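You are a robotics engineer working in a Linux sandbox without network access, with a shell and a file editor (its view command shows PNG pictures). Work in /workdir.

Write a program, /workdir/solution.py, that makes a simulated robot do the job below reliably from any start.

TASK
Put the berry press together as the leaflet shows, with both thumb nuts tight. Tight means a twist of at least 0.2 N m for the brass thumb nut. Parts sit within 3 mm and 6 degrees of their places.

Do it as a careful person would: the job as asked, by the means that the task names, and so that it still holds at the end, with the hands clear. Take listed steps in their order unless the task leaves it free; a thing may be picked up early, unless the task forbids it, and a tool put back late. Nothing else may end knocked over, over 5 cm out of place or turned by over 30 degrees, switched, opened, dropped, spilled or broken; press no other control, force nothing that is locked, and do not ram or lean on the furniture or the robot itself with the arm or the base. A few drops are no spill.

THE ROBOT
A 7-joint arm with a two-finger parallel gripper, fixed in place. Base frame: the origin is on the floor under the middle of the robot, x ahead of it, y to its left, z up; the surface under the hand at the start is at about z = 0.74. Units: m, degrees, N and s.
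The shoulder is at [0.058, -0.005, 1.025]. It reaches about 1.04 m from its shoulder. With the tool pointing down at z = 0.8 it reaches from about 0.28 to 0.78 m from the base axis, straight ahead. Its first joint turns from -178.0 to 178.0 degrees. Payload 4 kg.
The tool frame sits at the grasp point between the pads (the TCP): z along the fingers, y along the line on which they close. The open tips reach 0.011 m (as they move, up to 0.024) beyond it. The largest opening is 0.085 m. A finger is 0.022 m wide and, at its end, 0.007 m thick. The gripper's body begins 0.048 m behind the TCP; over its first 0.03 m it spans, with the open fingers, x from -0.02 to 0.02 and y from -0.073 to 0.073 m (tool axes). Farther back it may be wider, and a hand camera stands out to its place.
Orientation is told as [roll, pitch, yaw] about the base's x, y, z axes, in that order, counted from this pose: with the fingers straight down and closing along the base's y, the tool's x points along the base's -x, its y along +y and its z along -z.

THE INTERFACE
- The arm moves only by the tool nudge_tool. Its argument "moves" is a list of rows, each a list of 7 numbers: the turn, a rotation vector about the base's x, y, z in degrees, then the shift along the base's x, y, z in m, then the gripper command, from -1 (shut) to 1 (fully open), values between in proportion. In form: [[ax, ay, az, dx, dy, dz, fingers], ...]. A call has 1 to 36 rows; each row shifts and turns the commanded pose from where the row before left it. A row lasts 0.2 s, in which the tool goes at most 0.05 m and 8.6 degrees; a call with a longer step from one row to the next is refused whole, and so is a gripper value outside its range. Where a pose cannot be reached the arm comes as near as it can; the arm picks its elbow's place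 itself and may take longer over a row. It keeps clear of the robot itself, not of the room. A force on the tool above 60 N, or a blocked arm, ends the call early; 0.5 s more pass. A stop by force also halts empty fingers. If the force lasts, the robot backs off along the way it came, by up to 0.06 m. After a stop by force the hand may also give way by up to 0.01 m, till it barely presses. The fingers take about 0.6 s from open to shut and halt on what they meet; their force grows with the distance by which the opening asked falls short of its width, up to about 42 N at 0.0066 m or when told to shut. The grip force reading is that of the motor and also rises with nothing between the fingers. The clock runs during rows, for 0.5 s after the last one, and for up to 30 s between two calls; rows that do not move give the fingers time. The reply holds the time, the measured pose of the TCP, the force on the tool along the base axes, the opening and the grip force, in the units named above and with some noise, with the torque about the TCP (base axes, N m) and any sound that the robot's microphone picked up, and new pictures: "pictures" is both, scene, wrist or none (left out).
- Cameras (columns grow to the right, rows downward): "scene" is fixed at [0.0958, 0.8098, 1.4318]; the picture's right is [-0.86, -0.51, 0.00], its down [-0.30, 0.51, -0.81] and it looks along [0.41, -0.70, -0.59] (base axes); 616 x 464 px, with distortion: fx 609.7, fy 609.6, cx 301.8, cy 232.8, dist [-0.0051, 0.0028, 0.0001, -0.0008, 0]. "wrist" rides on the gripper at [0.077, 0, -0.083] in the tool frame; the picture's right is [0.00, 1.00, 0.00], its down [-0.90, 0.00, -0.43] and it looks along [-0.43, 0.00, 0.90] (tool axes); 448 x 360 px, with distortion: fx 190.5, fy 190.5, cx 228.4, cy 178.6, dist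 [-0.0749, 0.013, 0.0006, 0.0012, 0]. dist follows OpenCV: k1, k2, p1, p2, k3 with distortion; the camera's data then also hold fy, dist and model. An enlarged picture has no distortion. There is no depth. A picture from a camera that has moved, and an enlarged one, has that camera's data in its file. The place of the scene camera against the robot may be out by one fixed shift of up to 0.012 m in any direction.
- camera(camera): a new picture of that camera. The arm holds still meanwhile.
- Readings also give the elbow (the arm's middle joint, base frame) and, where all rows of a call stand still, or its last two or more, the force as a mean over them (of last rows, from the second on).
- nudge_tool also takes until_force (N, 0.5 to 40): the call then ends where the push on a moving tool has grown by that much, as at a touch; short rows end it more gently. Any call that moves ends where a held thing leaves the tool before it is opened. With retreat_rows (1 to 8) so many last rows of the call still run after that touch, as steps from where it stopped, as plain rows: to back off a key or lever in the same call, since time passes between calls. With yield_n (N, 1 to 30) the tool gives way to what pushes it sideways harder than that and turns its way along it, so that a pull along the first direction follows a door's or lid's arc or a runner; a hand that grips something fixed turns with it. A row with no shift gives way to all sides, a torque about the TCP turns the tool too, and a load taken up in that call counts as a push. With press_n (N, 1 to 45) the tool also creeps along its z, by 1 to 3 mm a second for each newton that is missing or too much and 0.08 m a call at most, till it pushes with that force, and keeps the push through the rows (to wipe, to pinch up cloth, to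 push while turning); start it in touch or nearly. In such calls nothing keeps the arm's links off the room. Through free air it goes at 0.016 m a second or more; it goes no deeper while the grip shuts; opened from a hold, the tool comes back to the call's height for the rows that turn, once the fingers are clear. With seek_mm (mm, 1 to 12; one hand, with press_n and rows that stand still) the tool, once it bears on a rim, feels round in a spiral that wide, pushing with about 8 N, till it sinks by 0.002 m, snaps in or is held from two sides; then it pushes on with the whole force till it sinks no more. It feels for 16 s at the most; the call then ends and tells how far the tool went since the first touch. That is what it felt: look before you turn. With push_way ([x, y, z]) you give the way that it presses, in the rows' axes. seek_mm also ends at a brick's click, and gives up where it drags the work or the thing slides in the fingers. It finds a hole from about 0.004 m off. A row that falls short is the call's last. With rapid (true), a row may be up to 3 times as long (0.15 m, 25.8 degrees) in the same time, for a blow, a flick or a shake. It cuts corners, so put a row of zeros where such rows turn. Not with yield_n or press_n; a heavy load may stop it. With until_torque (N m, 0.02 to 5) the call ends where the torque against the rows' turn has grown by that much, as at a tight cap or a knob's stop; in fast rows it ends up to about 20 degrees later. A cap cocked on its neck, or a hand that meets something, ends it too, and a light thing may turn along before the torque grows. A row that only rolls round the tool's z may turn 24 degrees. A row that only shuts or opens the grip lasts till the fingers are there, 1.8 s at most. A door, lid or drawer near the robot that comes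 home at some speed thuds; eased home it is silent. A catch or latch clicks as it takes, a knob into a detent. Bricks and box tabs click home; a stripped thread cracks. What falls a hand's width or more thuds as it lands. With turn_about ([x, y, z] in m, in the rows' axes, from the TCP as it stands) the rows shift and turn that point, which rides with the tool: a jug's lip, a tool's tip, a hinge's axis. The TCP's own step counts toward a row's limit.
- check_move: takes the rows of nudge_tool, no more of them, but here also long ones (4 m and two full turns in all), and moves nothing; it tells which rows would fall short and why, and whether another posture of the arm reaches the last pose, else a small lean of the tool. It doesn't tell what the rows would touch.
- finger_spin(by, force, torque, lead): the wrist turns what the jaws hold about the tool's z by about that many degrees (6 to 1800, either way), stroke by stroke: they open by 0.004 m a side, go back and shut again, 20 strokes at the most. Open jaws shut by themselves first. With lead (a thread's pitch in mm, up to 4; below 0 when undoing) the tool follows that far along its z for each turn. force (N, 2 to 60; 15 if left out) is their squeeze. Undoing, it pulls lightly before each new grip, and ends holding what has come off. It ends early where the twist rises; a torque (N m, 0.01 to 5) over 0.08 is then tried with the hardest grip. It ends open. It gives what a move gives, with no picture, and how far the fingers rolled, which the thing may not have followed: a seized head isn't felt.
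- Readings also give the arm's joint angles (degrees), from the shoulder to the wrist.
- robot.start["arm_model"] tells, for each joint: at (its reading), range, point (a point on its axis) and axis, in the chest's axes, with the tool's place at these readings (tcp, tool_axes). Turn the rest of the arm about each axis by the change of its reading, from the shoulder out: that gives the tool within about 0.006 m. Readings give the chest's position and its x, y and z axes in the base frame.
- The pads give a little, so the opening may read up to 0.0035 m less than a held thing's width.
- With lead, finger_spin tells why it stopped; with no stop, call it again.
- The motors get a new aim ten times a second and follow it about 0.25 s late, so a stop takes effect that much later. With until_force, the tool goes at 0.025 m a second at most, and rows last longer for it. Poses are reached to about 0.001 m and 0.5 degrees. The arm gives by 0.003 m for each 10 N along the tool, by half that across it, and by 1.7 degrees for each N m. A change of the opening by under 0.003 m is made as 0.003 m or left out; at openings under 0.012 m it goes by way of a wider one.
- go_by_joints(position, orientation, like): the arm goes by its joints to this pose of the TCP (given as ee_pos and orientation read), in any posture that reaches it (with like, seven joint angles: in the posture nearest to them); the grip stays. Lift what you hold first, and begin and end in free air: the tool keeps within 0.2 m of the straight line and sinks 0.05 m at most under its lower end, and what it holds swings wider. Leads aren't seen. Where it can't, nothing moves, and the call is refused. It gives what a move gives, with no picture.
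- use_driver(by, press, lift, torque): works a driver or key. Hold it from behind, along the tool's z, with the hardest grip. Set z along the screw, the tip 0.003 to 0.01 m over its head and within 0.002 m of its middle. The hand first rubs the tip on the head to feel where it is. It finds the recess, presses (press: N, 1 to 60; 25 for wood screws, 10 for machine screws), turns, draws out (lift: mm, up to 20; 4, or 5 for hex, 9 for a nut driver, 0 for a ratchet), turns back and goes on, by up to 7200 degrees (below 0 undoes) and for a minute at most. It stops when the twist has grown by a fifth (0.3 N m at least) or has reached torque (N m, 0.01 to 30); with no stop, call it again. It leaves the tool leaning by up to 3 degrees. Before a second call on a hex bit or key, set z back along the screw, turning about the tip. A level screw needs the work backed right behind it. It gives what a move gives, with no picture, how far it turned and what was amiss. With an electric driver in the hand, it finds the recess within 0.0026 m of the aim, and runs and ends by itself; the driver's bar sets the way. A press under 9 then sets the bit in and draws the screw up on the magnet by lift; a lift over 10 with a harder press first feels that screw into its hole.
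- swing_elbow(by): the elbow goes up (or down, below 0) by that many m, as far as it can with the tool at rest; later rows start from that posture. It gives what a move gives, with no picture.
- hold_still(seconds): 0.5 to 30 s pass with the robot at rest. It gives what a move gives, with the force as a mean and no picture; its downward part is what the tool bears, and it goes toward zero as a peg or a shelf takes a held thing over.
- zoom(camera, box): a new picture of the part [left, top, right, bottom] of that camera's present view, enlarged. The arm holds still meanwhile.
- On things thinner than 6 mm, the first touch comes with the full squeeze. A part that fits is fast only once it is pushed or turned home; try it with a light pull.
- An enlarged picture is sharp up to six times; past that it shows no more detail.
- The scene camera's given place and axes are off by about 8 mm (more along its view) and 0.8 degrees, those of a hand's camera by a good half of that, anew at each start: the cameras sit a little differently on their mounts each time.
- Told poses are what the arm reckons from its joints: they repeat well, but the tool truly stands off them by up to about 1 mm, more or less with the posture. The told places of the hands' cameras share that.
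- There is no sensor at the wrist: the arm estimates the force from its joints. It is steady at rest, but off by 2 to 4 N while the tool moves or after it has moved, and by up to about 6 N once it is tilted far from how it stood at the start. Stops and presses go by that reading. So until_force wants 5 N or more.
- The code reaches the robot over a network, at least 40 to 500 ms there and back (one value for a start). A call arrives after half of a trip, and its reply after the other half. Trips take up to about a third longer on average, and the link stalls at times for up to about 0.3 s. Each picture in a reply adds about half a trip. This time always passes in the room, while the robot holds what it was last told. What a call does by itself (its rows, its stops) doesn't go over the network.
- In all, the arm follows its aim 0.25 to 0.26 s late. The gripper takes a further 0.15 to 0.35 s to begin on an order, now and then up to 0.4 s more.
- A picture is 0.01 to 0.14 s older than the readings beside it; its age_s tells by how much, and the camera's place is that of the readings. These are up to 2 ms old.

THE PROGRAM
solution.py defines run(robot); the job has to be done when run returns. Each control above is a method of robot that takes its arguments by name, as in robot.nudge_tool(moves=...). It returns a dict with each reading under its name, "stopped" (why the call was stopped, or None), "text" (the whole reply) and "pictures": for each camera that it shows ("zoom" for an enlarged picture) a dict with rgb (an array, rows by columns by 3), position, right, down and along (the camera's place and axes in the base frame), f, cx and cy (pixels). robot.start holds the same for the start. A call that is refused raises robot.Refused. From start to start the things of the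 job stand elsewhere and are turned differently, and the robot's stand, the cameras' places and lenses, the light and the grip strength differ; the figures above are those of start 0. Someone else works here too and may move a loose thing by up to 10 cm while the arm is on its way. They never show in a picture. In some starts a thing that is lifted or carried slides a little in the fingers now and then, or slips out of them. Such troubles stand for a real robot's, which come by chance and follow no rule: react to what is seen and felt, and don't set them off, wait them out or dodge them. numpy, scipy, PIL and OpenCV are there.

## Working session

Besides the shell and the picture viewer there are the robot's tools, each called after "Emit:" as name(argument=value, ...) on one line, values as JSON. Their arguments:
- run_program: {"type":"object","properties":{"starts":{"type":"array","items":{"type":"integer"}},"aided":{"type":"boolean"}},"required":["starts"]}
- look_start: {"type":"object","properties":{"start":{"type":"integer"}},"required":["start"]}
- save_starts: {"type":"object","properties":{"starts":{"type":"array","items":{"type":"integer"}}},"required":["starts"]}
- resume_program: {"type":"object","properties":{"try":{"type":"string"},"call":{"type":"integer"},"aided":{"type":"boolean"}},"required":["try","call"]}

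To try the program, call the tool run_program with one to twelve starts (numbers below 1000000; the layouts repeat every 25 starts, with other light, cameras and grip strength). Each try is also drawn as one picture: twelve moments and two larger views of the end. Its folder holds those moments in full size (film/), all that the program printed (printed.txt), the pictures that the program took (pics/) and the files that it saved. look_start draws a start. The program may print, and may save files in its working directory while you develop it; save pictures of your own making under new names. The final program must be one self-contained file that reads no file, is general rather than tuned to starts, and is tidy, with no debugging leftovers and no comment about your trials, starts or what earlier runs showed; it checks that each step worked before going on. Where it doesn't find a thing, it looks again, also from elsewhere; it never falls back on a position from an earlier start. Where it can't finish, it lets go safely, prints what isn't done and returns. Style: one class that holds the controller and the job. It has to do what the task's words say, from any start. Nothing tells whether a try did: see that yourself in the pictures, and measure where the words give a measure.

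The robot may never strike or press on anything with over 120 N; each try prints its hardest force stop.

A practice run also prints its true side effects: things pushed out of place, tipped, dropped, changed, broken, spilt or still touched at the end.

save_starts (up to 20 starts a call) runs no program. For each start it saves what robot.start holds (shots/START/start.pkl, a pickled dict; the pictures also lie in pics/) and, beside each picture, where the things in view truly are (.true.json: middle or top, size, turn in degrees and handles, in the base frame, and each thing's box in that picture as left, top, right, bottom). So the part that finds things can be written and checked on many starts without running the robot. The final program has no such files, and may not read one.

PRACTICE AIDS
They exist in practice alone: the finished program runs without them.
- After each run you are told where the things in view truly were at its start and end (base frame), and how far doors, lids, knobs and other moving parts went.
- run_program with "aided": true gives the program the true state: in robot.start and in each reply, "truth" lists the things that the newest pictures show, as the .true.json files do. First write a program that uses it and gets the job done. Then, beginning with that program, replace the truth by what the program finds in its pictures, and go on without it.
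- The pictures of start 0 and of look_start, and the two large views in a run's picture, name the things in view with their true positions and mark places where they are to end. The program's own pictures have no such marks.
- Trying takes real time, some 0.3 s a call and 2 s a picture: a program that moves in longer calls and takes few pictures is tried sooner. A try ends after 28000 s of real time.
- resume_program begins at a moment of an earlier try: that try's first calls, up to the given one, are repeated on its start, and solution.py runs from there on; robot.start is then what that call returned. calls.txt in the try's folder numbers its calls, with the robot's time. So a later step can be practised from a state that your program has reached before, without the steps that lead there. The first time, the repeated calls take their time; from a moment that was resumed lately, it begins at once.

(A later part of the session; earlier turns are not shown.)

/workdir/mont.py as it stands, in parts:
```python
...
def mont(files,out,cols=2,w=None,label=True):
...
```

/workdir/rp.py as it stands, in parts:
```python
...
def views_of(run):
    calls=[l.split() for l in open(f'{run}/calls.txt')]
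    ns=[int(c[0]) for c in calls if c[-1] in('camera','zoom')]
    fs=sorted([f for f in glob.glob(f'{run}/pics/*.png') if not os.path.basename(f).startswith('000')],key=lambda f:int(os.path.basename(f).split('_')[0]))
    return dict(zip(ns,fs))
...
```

```bash
cd /workdir; grep -H "Setback" runs/*/printed.txt | sed 's/runs\///; s/\/printed.txt//' | grep -i "slipped\|nut" | uniq -c; cat src/b_zkinds.py; grep -n "def nut" -A14 src/b_parts.py; python - <<'E'
import cv2, numpy as np, glob
from rp import views_of
from mont import mont
V=views_of('runs/037_start3106')
ims=[]
for n in [272,273,281,283,285,299,300,309,311,313,327,328]:
    im=cv2.resize(cv2.imread(V[n]),(400,330)); cv2.putText(im,str(n),(5,20),0,0.6,(0,255,0),2); ims.append(im)
mont(ims,'/tmp/m.png',4,None)
E
```

```text
      1 016_start3:[302] Setback: the nut did not come tight.
      1 016_start3:[400] Setback: the nut does not go home.
      1 016_start3:[478] Setback: no nut was found.
      1 016_start3:[553] Setback: no nut was found.
      1 016_start3:[628] Setback: no nut was found.
      1 016_start3:[703] Setback: no nut was found.
      1 016_start3:[778] Setback: no nut was found.
      1 016_start3:[853] Setback: no nut was found.
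      1 016_start3:[928] Setback: no nut was found.
      1 016_start3:[1003] Setback: no nut was found.
      1 016_start3:[1078] Setback: no nut was found.
      1 016_start3:[1153] Setback: no nut was found.
      1 018_start10:[130] Setback: the stave slipped out of the fingers.
      1 018_start10:[269] Setback: the stave slipped out of the fingers.
      1 018_start5:[122] Setback: the stave slipped out of the fingers.
      1 019_start17:[182] Setback: the stave slipped out of the fingers.
      1 022_start29:[246] Setback: the nut is no longer where it was.
      1 022_start9:[157] Setback: the stave slipped out of the fingers.
      1 023_start15:[262] Setback: the fingers did not close squarely on the nut.
      1 023_start19:[276] Setback: the nut slipped out of the fingers.
      1 023_start32:[139] Setback: the stave slipped out of the fingers.
      1 023_start32:[265] Setback: the nut is no longer where it was.
      1 028_start22:Setback: the nut slipped out of the fingers.
      1 028_start24:Setback: the stave slipped out of the fingers.
      1 028_start24:Setback: the hoop slipped out of the fingers.
      1 029_start125:Setback: the hoop slipped out of the fingers.
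      2 029_start530:Setback: the stave slipped out of the fingers.
      1 029_start530:Setback: the nut slipped out of the fingers.
      2 030_start1041:Setback: the stave slipped out of the fingers.
      1 030_start1041:Setback: the crossbar slipped out of the fingers.
      2 030_start631:Setback: the stave slipped out of the fingers.
      1 034_start1041:[47] Setback: the crossbar slipped out of the fingers.
      1 035_start2117:Setback: the nut is no longer where it was.
      1 035_start2412:Setback: the stave slipped out of the fingers.
      1 037_start2600:Setback: the stave slipped out of the fingers.
      1 037_start3106:Setback: the nut slipped out of the fingers.
      1 037_start3106:Setback: the fingers did not close squarely on the nut.
      1 037_start3106:Setback: the nut slipped out of the fingers.
      1 037_start3106:Setback: the nut does not sit in its place.
      3 037_start3106:Setback: the nut slipped out of the fingers.
# ---------------------------------------------------------------- how each thing looks, is held and is fitted

def lattice(xs, ys, zs):
    """All points with these coordinates, which are given in mm."""
    return np.array(list(itertools.product(xs, ys, zs))) * MM


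def circle(radius, count, height):
    """Points on a level circle that is given in mm."""
    return np.c_[ring(radius, count), np.full(count, height)] * MM


def on_leaflet(*spots):
    """Points of the leaflet's face, given in mm from the middle of its lower edge."""
    return apply(LEAFLET_FACE, np.c_[spots, np.zeros(len(spots))] * MM)


def site(at, across, width, sideways, heights, cost=0.0, tipped=0):
    """A place to grip: its point, the closing line's angle from y, the width there and the face touched.

    All of these are given for the thing as it is once tipped about its x by so many degrees.
    """
    frame = turn(x=-tipped) @ shift(*np.array(at) * MM) @ turn(z=across) @ pose(axes=TOOL_DOWN)
    face = lattice(np.arange(-sideways, sideways + 1, 2), [0], at[2] - np.arange(heights[0], heights[1] + 1, 2))
    return Record(frame=frame, width=width * MM, face=face, cost=cost)


def make_kind(name, body, period, materials, probes, lying=(), leaning=(), raised=(), flips=(), sites=(), **fitting):
    """A kind of thing.

    period: the turn about z after which it looks the same. probes: (material, weight, points in or
    around it). lying, leaning: its other attitudes, on a level top and against something. raised:
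    heights on the stand. fitting: its seats in the pan's frame, how far above one it first touches
    (mouth) and is clear of everything (clear), the push for it and the steepest hand for it.
    """
    def resting(attitudes, heights):
        return [shift(*-apply(at, body.middle)[:2], height * MM - lowest(body, at)) @ at
                for at in attitudes for height in heights]

    level = [np.eye(4), *lying]
    stances = [np.eye(4)] + resting(level, (0, *raised))[1:]
    return Record(name=name, body=body, period=period, materials=materials, probes=probes, stances=stances,
                  awkward=resting(level + list(leaning), (0, 13, 26, 38)), flips=flips, sites=sites, grips=None,
                  **fitting)


PAN = make_kind(
    "pan", pan_shape(), 180, ["paint", "brass", "steel"],
    [("paint", 0.5, circle(72, 12, 25)), ("paint", 0.2, lattice((-98, 98), (-9, 9), [14])),
     ("paint", -0.3, circle(100, 10, 12))])
LEAFLET = make_kind(
    "leaflet", leaflet_shape(), 360, ["paint", "brass", "steel", "wood", "oak"],
    [("paint", 0.45, on_leaflet((20, 42), (50, 25), (72, 34), (121, 70), (177, 73), (52, 103), (-150, 87))),
     ("any", 0.3, on_leaflet((-200, 4), (-150, 25), (-50, 25), (50, 60), (150, 50), (150, 85), (200, 4))),
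     ("any", -0.25, np.r_[lattice((-200, -100, 0, 100, 200), [-12], [0]), lattice((-222, 222), (0, 15), [0])])])
STAND = make_kind(
    "stand", stand_shape(), 180, ["wood", "steel", "brass"],
    [("wood", 0.6, lattice((-95, -50, 0, 50, 95), (-37, 0, 37), [14])),
     ("wood", -0.4, np.r_[lattice((-85, -30, 30, 85), (-54, 54), [12]), lattice((-114, 114), (-30, 0, 30), [12])])])
STAVE = make_kind(
    "stave", stave_shape(), 180, ["oak", "brass", "steel"],
    [("oak", 0.6, lattice((-11, 11), [0], (14, 32, 52, 72, 88))),
     ("oak", -0.4, np.r_[lattice((-24, 24), [0], (25, 75)), lattice((-9, 9), (-14, 14), (25, 75)),
                         lattice([0], [0], (-8, 108))])],
    lying=[turn(x=90), turn(y=90)], raised=(12, 24.5), flips=[turn(y=180)],
    leaning=[turn(**{axis: angle}) for axis in "xy" for angle in (15, 30, 45, 60, 75)],
    sites=[site((0, 0, z), across, width, sideways, (3, 81), cost + abs(z - 72) / 60)
           for z in (72, 56, 40) for across, width, sideways, cost in ((0, 14, 16, 0), (90, 34, 6, 0.2))],
    seats=[turn(z=angle) @ shift(0.053, 0, 0.014) @ turn(z=90) for angle in range(0, 360, 45)],
    mouth=0.024, clear=0.112, push=14, steepest=31)
HOOP = make_kind(
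    "hoop", hoop_shape(), 180, ["steel", "brass"],
    [("steel", 0.4, circle(59, 16, 7)), ("any", 0.2, lattice([0], (-76, -68, 68, 76), [8])),
     ("any", -0.2, circle(42, 8, 6)), ("any", -0.2, circle(74, 8, 6))],
    leaning=[turn(z=-angle) @ turn(x=slope) @ turn(z=angle) for slope in (10, 20, 32) for angle in range(0, 180, 45)],
    sites=[site((0, y, 8), 90, 12, 6, (2, 14), abs(y) / 20 - 3.7) for y in (-78, -75, 75, 78)]
    + [site((*ring(58.7, 8, 0)[k], 8), 45 * k + 90, 2.4, 16, (0, 16), 4) for k in (0, 1, 3, 4, 5, 7)],
    seats=[shift(z=0.096)], mouth=0.018, clear=0.045, push=14, steepest=31)
PLUNGER = make_kind(
    "plunger", plunger_shape(), 15, ["wood", "oak", "steel", "brass"],
    [("wood", 0.35, circle(35, 10, 8)), ("wood", 0.2, lattice([0], [0], (35, 55, 75))),
     ("wood", -0.3, circle(52, 10, 6)), ("wood", -0.15, circle(22, 6, 70))],
    lying=[turn(x=110)], leaning=[turn(x=angle) for angle in (12, 25, 40, 90)],
    sites=[site((0, 0, z), across, 22.6, 0, (20, 100), (88 - z) / 30)
           for z in (88, 60) for across in range(0, 180, 30)],
    seats=[shift(z=0.038)], mouth=0.076, clear=0.1, push=12, steepest=31)
CROSSBAR = make_kind(
    "crossbar", crossbar_shape(), 180, ["paint", "steel", "brass"],
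    [("paint", 0.6, lattice((-98, -78, -58, -25, 25, 58, 78, 98), (-6, 6), [8])),
     ("paint", -0.4, np.r_[lattice((-90, -30, 30, 90), (-22, 22), [6]), lattice((-115, 115), [0], [6])])],
    lying=[turn(x=90)], leaning=[turn(y=slope) @ turn(x=roll) for slope in (-20, -10, 10, 20) for roll in (0, 90)],
    sites=[site((0, 0, 8), 0, 25, 20, (0, 14)), site((0, 0, 17), 0, 25, 4, (0, 22), 1),
           site((0, 0, 33), 90, 12, 0, (23, 43), 5), site((0, 0, 26), 90, 24, 0, (14, 22), 6)]
    + [site((x, -6.8, 0), 0, 13.6, 12, (-12, 12), 2, tipped=90) for x in (-25, 25)],
    seats=[shift(z=0.146)], mouth=0.023, clear=0.045, push=14, steepest=31)
NUT = make_kind(
    "nut", nut_shape(), 15, ["brass", "oak", "steel"],
    [("brass", 0.6, circle(9, 6, 10)), ("any", -0.4, circle(21, 8, 6))],
    lying=[turn(x=90)], leaning=[turn(x=angle) for angle in (25, 55)], raised=(12,), flips=[turn(x=180)],
    sites=[site((0, 0, 9), across, 27, 0, (4, 14)) for across in range(0, 180, 30)],
    seats=[shift(x, 0, 0.16) for x in (-ROD, ROD)], mouth=0.01, clear=0.035, push=10, steepest=3)
PARTS = (STAVE, HOOP, PLUNGER, CROSSBAR, NUT)


def grips_of(kind):
    """Ways to hold a thing: the tool in its frame once it holds it (holds) and as it closes (takes).

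    The two differ where the hand leans across its closing line and the pads square the thing up.
    """
    if kind.grips is None:
        rolls = np.array([turn(x=roll) for roll in ROLLS])
        takes, widths, sizes, costs = [], [], [], []
        for place, pitch, side in itertools.product(kind.sites, range(-180, 180, 15), (0, 180)):
            attitude = turn(y=pitch) @ turn(z=side)
            x, _, z = apply(inverse(attitude), place.face).T
            for slide, depth in itertools.product((0, -7 * MM, 7 * MM) if pitch % 90 else (0,),
                                                  np.array([16, 10, 5.5, 2, -2, -5]) * MM):
                touched = place.face[(abs(x - slide) < 0.0111) & (z < depth) & (z > depth - 0.038)]
                size = np.sqrt(touched.var(0).sum()) if len(touched) > 2 else 0
                if size > 1.5 * MM:
                    takes.append(place.frame @ attitude @ rolls @ shift(slide, 0, depth - tip_length(place.width)))
                    widths.append(place.width)
                    sizes.append(size)
                    unseen = apply(inverse(takes[-1][0]), kind.body.middle)[0] < -0.045
                    costs.append(place.cost + 6 * MM / size + abs(slide) / 0.02 + 1.2 * unseen)
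        kind.grips = Record(takes=np.array(takes), holds=np.array(takes)[:, 0], widths=widths,
                            firm=np.array(sizes) > 3 * MM,
                            costs=np.array(costs)[:, None] + np.abs(ROLLS) / 2)
    return kind.grips


def lean_cost(angle):
    """How unwelcome it is that the hand leans by so many degrees."""
    return angle / 30 + (angle / 35) ** 2
94:def nut_shape():
95-    return shape([prism(ring(13.5), 3.5, 14.5), marking(ring(4.3), 14.5),
96-                  prism(ring(10.8), 0, 3.5, drawn="bs"), marking(ring(4.3), 0, turn(x=180))])
97-
98-
99-def stand_shape():
100-    parts = [prism(rectangle(208, 88), 0, 12, drawn="t")]
101-    for y in (-30, 30):
102-        parts.append(prism(rectangle(199, 25.5) + [0, y], 12, 24.5))
103-        parts += [marking(rectangle(35.5, 15.5) + [x, y], 24.5) for x in (-75, -25, 25, 75)]
104-    return shape(parts)
105-
106-
107-def leaflet_shape():
108-    """A board that leans back towards y from its lower edge, and the prop behind it."""
```

View /tmp/m.png

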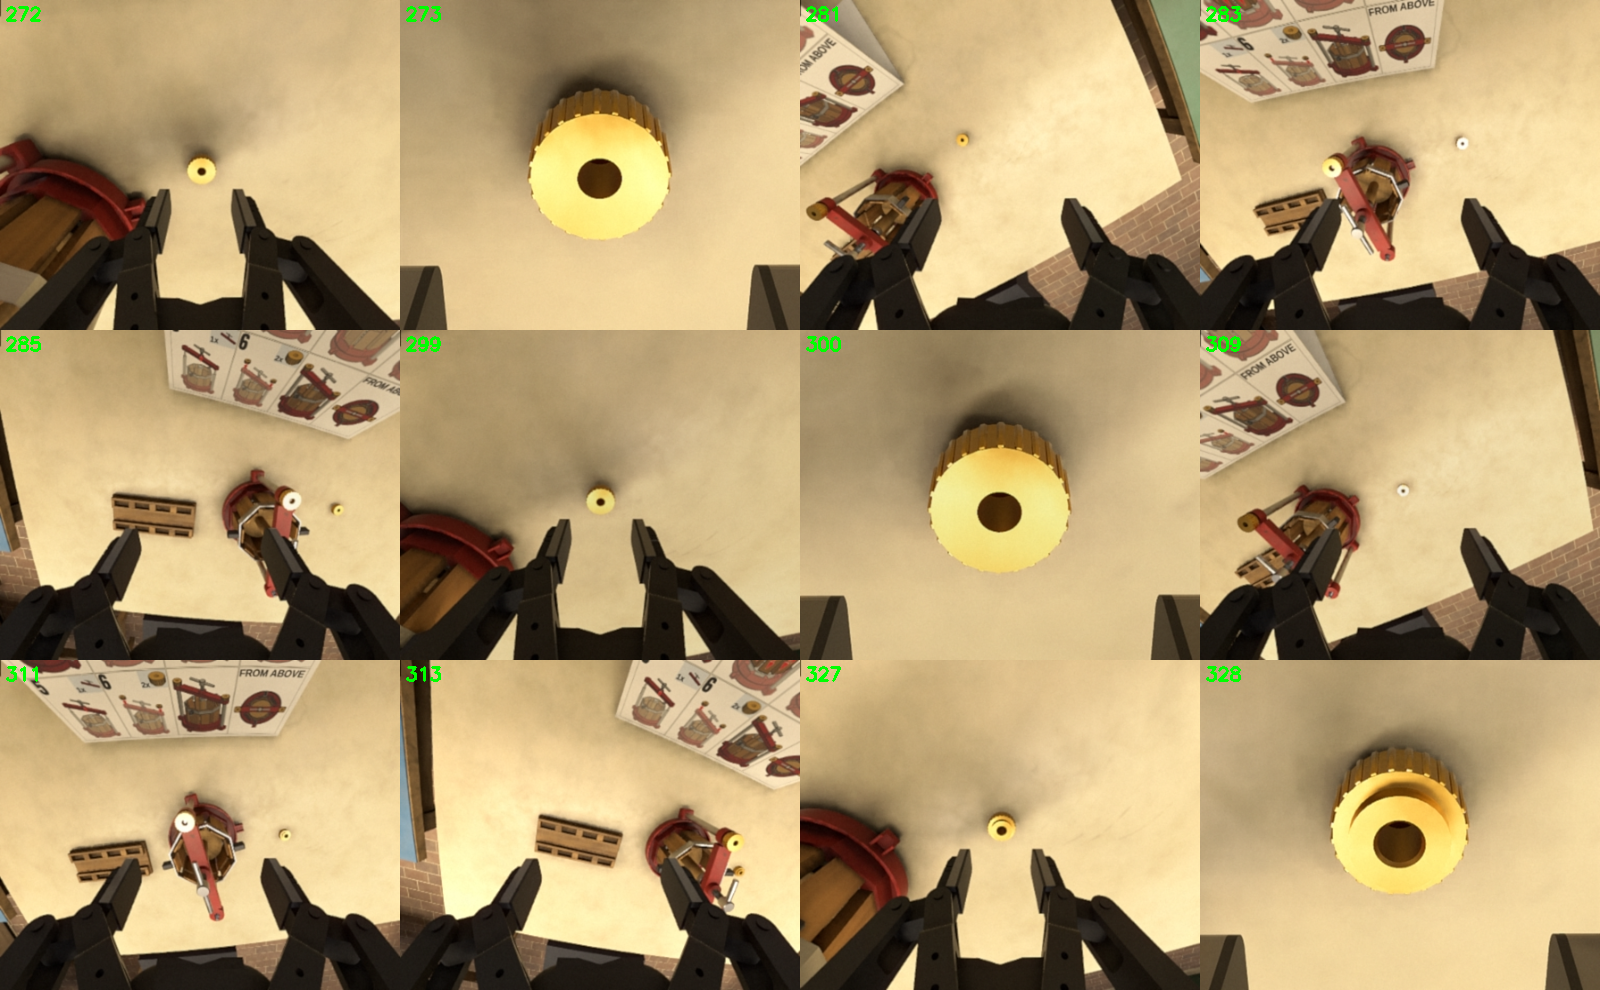

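```bash
cd /workdir && cat src/d_search.py; sed -n 1,93p src/b_parts.py
```

```text
# ---------------------------------------------------------------- finding things on the table

def silhouette(view, body, frame, grow):
    """Mask of the pixels that the body covers, grown by some pixels."""
    mask = np.zeros(view.rgb.shape[:2], np.uint8)
    ahead = view.frame[:3, 3] + 0.01 * view.frame[:3, 2]
    part = np.linspace(0, 1, 8)[:, None, None, None]
    for solid in body.solids:
        corners = apply(frame, solid.corners)
        points = (corners[:, None] * part + corners * (1 - part)).reshape(-1, 3) if len(corners) < 12 else corners
        pixels = project(view, points[(points - ahead) @ view.frame[:3, 2] > 0])
        if len(pixels):
            cv2.fillConvexPoly(mask, cv2.convexHull(np.round(pixels).astype(np.int32)), 1)
    return cv2.dilate(mask, np.ones((2 * grow + 1, 2 * grow + 1), np.uint8)) > 0


def relative_colour(view, clear):
    """Each pixel's lightness, redness and yellowness less those of the table top there."""
    red, green, blue = cv2.split(np.log(cv2.GaussianBlur(view.rgb.astype(np.float32), (0, 0), 0.6) + 8))
    colour = np.stack([(red + green) / 2, red - green, green - blue], -1)
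    rows, columns = np.mgrid[-1:1:clear.shape[0] * 1j, -1:1:clear.shape[1] * 1j].astype(np.float32)
    terms = np.stack([rows ** i * columns ** j for i in range(4) for j in range(4 - i)], -1)
    few = clear & (np.add.outer(np.arange(clear.shape[0]) % 4, np.arange(clear.shape[1]) % 4) == 0)
    values, basis = colour[few], terms[few]
    typical = np.median(values[values[:, 0] >= np.median(values[:, 0])], 0)
    off = values - typical
    for slack in (0.4, 0.25, 0.15, 0.12):
        weight = np.exp(-0.5 * ((off / [slack, 0.04, 0.06]) ** 2).sum(1)) + 1e-12
        weighted = basis.T * weight / weight.sum()
        model = np.linalg.solve(weighted @ basis + 2e-3 * np.eye(10), weighted @ (values - typical))
        off = values - typical - basis @ model
    return cv2.split((colour - typical - terms @ model).astype(np.float32))


def ramp(values, none, full):
    """Rises from 0 at none to 1 at full."""
    return np.clip((values - none) / (full - none), 0, 1)


def read_colours(view):
    """Adds a map for each material: 1 where it shows, -1 on bare table, 0 where it may be hidden."""
    clear = ~silhouette(view, hand_shape(view.opening, False), view.tool, 3)
    light, red, yellow = relative_colour(view, clear)
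    thin = ramp(cv2.morphologyEx(light, cv2.MORPH_BLACKHAT, np.ones((11, 11), np.uint8)), 0.1, 0.25)
    grey = ramp(red, 0.11, 0.06) * ramp(yellow, 0.16, 0.09)
    glare = np.maximum(ramp(light, 0.07, 0.14), ramp(yellow, -0.05, -0.11) * ramp(light, -0.15, -0.05))
    bare = grey * ramp(yellow, -0.12, -0.06) * ramp(light, -0.6, -0.35) * (1 - thin) * (1 - glare)
    brown = ramp(red, 0.04, 0.09) * ramp(red, 0.55, 0.42)
    materials = {"paint": ramp(red, 0.3, 0.45) * ramp(yellow, 0.3, 0.15),
                 "wood": brown * ramp(yellow, 0.07, 0.13),
                 "oak": brown * ramp(yellow, 0.19, 0.27) * ramp(red, 0.1, 0.16),
                 "brass": np.maximum(ramp(yellow, 0.15, 0.3) * ramp(red - yellow / 2, 0.06, 0.0), glare),
                 "steel": thin * grey, "any": 1 - bare}
    view.maps = {name: ((shown - bare) * clear).astype(np.float32) for name, shown in materials.items()}
    view.maps["seen"] = clear.astype(np.float32)
    return view


def account_for(views, thing):
    """Takes a thing that has been found out of the maps of its materials."""
    for view in views:
        covered = silhouette(view, thing.body, thing.frame, 1)
        for name in thing.kind.materials:
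            view.maps[name][covered] = np.minimum(view.maps[name][covered], 0)


def support(views, kind, frame):
    """How well the colours in and around a thing at this frame agree with it, from -1 to 1."""
    total = 0.0
    for name, weight, points in kind.probes:
        pixels = [project(view, apply(frame, points)) for view in views]
        shown, seen = (sum(sample(view.maps[key], at) for view, at in zip(views, pixels)) for key in (name, "seen"))
        total += weight * (shown / (seen + 0.5)).mean()
    return total


def candidates(views, kind, stances, centre):
    """The frames at which the kind's colours fit best, tried cell by cell all over the table."""
    count, border = 440, 96
    steps = (np.arange(0, count, 8) + 3.5 - count / 2) * CELL
    coarse = np.stack(np.meshgrid(steps, steps, [0.0]), -1)[:, :, 0] + centre

    @functools.lru_cache(maxsize=None)
    def layer(name, level):
        shown, seen = np.zeros((2, count, count), np.float32)
        for view in views:
            pixels = project(view, coarse + 2 * level * CELL * UP).astype(np.float32)
            pixels[~within(view, pixels, -300)] = np.nan
            pixels = cv2.patchNaNs(cv2.resize(pixels, (count, count)), -9)
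            shown += cv2.remap(view.maps[name], pixels, None, cv2.INTER_LINEAR)
            seen += cv2.remap(view.maps["seen"], pixels, None, cv2.INTER_LINEAR)
        return np.pad(shown / (seen + 0.5), border)

    found = []
    for stance in stances:
        period = kind.period if lean(stance) < 1 else 360
        turns = np.ceil(np.radians(period) * girth(kind.body, stance) / (1.5 * CELL))
        yaws = np.linspace(0, period, int(turns), endpoint=False)
        best, best_yaw = np.zeros((2, count, count), np.float32)
        for yaw in yaws:
            total = np.zeros_like(best)
            for name, weight, points in kind.probes:
                cells = np.round(apply(turn(z=yaw) @ stance, points) / CELL / [1, 1, 2]).astype(int)
                for x, y, level in cells + [border, border, 0]:
                    cv2.scaleAdd(layer(name, max(level, 0))[y:y + count, x:x + count],
                                 weight / len(cells), total, total)
            np.putmask(best_yaw, total > best, yaw)
            best = np.maximum(best, total)
        for row, column in np.argwhere((best == cv2.dilate(best, np.ones((5, 5), np.uint8))) & (best > 0.15)):
            place = centre + CELL * np.array([column - count / 2, row - count / 2, 0])
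            found.append((best[row, column], shift(*place) @ turn(z=best_yaw[row, column]) @ stance))
    return [frame for _, frame in sorted(found, key=lambda pair: -pair[0])]


def make_thing(kind, frame):
    return Record(kind=kind, body=kind.body, frame=frame)


def overlaps(thing, others):
    """Whether a good part of the thing lies inside another."""
    inner = apply(thing.frame, np.concatenate([points for _, weight, points in thing.kind.probes if weight > 0]))
    return any((distance_to(inner, other.body, other.frame) < 0).mean() > 0.22 for other in others)


def refit(views, thing, others, loose=0.0, scale=1.0):
    """The thing fitted to the pictures as it rests; loose (0 to 1) also frees its height and lean."""
    tip = 0.1 + 1.5 * loose * np.degrees(CELL / thing.body.radius)
    doubt = spread(3, 3, 0.6 + 4 * loose, tip, tip, np.degrees(CELL / girth(thing.body, thing.frame))) * scale
    found = fit(views, thing.body, thing.frame, doubt, [other for other in others if other is not thing])
    return Record(kind=thing.kind, body=thing.body, frame=found.frame, score=found.score,
                  shown=sum(len(line.local) for line in found.lines))


def polish(views, thing, others, loose=0.0):
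    """The best of several fits that begin a little turned or shifted."""
    middle = shift(*apply(thing.frame, thing.body.middle))
    step = np.degrees(2 * CELL / girth(thing.body, thing.frame))
    starts = [middle @ turn(z=k * step) @ inverse(middle) @ thing.frame for k in (0, -1, 1, -2, 2)]
    longest = np.eye(3)[np.argmax(thing.body.high - thing.body.low)]
    starts += [shift(*(thing.frame[:3, :3] @ longest)[:2] * k * CELL) @ thing.frame for k in (-3, 3)]
    best = max((refit(views, Record(**{**vars(thing), "frame": start}), others, loose) for start in starts),
               key=lambda result: result.score)
    return refit(views, best, others, loose, 0.3)


def lookalikes(thing):
    """The thing, and the thing end for end where that has much the same outline and could rest so."""
    middle = shift(*thing.body.middle)
    frames = [thing.frame @ middle @ flip @ inverse(middle) for flip in thing.kind.flips]
    return [thing] + [make_thing(thing.kind, frame) for frame in frames if thing.kind is NUT or lean(frame) < 120]


def find(views, kind, count, known, centre, awkward=False):
    """Up to count things of a kind, other than the known ones: on the table or the stand, or anyhow."""
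    stands = [thing for thing in known if thing.kind is STAND]
    trials = []
    for frame in candidates(views, kind, kind.awkward if awkward else kind.stances, centre):
        thing = make_thing(kind, frame)
        if len(trials) >= (40 if awkward else 4) + 5 * count:
            break
        if lowest(kind.body, frame) > centre[2] + 5 * MM and not awkward:
            foot = [[*apply(frame, kind.body.middle)[:2], centre[2] + 6 * MM]]
            if not any(distance_to(foot, stand.body, stand.frame)[0] < 0 for stand in stands):
                continue
        if not overlaps(thing, known):
            trials += [refit(views, alike, known, float(awkward)) for alike in lookalikes(thing)]
    for trial in trials:
        trial.support = support(views, kind, trial.frame)
    found = []
    for trial in sorted(trials, key=lambda trial: -2 * trial.score - trial.support):
        if len(found) < count and trial.support > 0.2 and not overlaps(trial, known + found):
            best = polish(views, trial, known + found, float(awkward))
            if best.score > 0.4 and best.score + support(views, kind, best.frame) > 0.8:
                found.append(best)
    for thing in found:
        account_for(views, thing)
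    return found
# ---------------------------------------------------------------- the hand, in the tool frame

LENS = pose([0.077, 0.0, -0.083],
            np.array([[0, 1, 0], [-0.9021, 0, -0.4316], [-0.4316, 0, 0.9021]]).T)


def tip_length(opening):
    """How far the finger tips reach beyond the TCP at this opening."""
    return np.sqrt(0.0575 ** 2 - (opening / 2 - 0.0057) ** 2) - 0.033


@functools.lru_cache(maxsize=None)
def hand_shape(millimetres, whole=True):
    """The hand at an opening: all of it, or only what its own camera can see."""
    half, tip = millimetres / 2, tip_length(millimetres * MM) / MM
    parts = [prism(ring(41, 12), -150, -85), prism(rectangle(44, 76), -100, -48 if whole else -54)]
    if whole:
        parts += [prism(ring(48, 12), -330, -150), prism(rectangle(24, 38) - [50, 0], -128, -72),
                  prism(rectangle(62, 40) + [70, 0], -122, -72),
                  prism(rectangle(55, 96) + [57, 0], -185, -125)]
    pad = rectangle(7.5, 38) + [half + 3.75, tip - 19]
    back = np.array([[half + 7, tip - 5], [half + 7, tip - 46], [half + 15, tip - 46], [half + 13.5, tip - 8]])
    inner = np.array([[half, tip - 38], [3, -80], [25, -85], [half + 18, tip - 46], [half + 14, tip - 38]])
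    outer = np.array([[half + 14, tip - 38], [25, -98], [min(half + 52, 70), -98],
                      [min(half + 54, 73), -72], [half + 32, tip - 44]])
    for side in (90, -90):
        at = turn(z=side) @ turn(x=90)
        parts += [prism(pad, -11, 11, at=at), prism(back, -9, 9, at=at),
                  prism(inner, -19.5, 19.5, at=at), prism(outer, -14, 14, at=at)]
    return shape(parts)


def hand(opening):
    return hand_shape(round(opening / MM))


# ---------------------------------------------------------------- the things, each standing on z = 0

LEAFLET_FACE = turn(x=62)


def pan_shape():
    """x runs through the rods. The spout may be on either side, so it is there twice, undrawn."""
    parts = [prism(ring(82, 48), 0, 25, drawn="st"), marking(ring(78.9, 48), 25),
             prism(octagon(65), 25, 38, drawn="st"), marking(octagon(44.6), 38)]
    holes = np.concatenate([[[0, 0]]] + [ring(12 * k, 6 * k, 0) for k in (1, 2, 3)])
    parts += [marking(ring(1.9, 10) + hole, 38) for hole in holes]
    pocket = np.array([[47, 17.2], [61.3, 17.2], [61.3, -17.2], [47, -17.2]])
    parts += [marking(pocket, 38, turn(z=angle), closed=False) for angle in range(0, 360, 45)]
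    for side in (0, 180):
        at = turn(z=side) @ shift(ROD)
        parts += [prism(rectangle(25.4, 28), 0, 19.5, at=at), prism(ring(7), 19.5, 145.7, at=at),
                  prism(ring(4), 145.7, 166, at=at, drawn="s"),
                  prism(ring(4), 166, 168.8, ring(2.6), at=at, drawn="st"),
                  prism(rectangle(22, 22) + [0, 90], 0, 22, at=turn(z=side), drawn="")]
    return shape(parts)


def stave_shape():
    body, tongue = rectangle(34, 14), rectangle(32, 6)
    return shape([prism(rectangle(32, 12), 0, 2, body, drawn="b"), prism(body, 2, 82),
                  prism(tongue, 82, 94, drawn="bs"), prism(tongue, 94, 100, rectangle(28, 2), drawn="st")])


def hoop_shape():
    """The lugs lie on y."""
    outer, inner = octagon(59.9), octagon(57.5)
    parts = [prism(np.array([outer[k - 1], outer[k], inner[k], inner[k - 1]]), 0, 16, drawn="")
             for k in range(8)]
    parts += [marking(edge, height) for edge in (outer, inner) for height in (0, 16)]
    lug = np.array([[6, 1.9], [6, 14.2], [4.2, 16], [-4.2, 16], [-6, 14.2], [-6, 1.9], [-4.2, 0.1], [4.2, 0.1]])
    for side in (0, 180):
        at = turn(z=side) @ turn(x=90)
        parts += [prism(lug, 59.9, 80.2, at=at, drawn="st"),
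                  prism(lug, 80.2, 82, np.clip(lug, [-4.2, 1.9], [4.2, 14.2]), at=at, drawn="st")]
    return shape(parts)


def plunger_shape():
    return shape([prism(ring(43.6, 48), 0, 11.6), prism(ring(11), 11.6, 92, drawn="bs"),
                  prism(ring(11.4), 92, 100.8)])


def crossbar_shape():
    parts = [prism(rectangle(157.6, 25), 0, 13.6), prism(ring(12), 13.6, 22),
             prism(ring(6), 22, 44, drawn="s"), prism(ring(9), 44, 58),
             prism(ring(4), -43.3, 43.3, at=shift(z=0.052) @ turn(y=90))]
    for side in (-1, 1):
        at = shift(side * ROD)
        parts += [prism(ring(13.95), 0, 14, at=at), marking(ring(4.45), 14, at)]
    return shape(parts)
```

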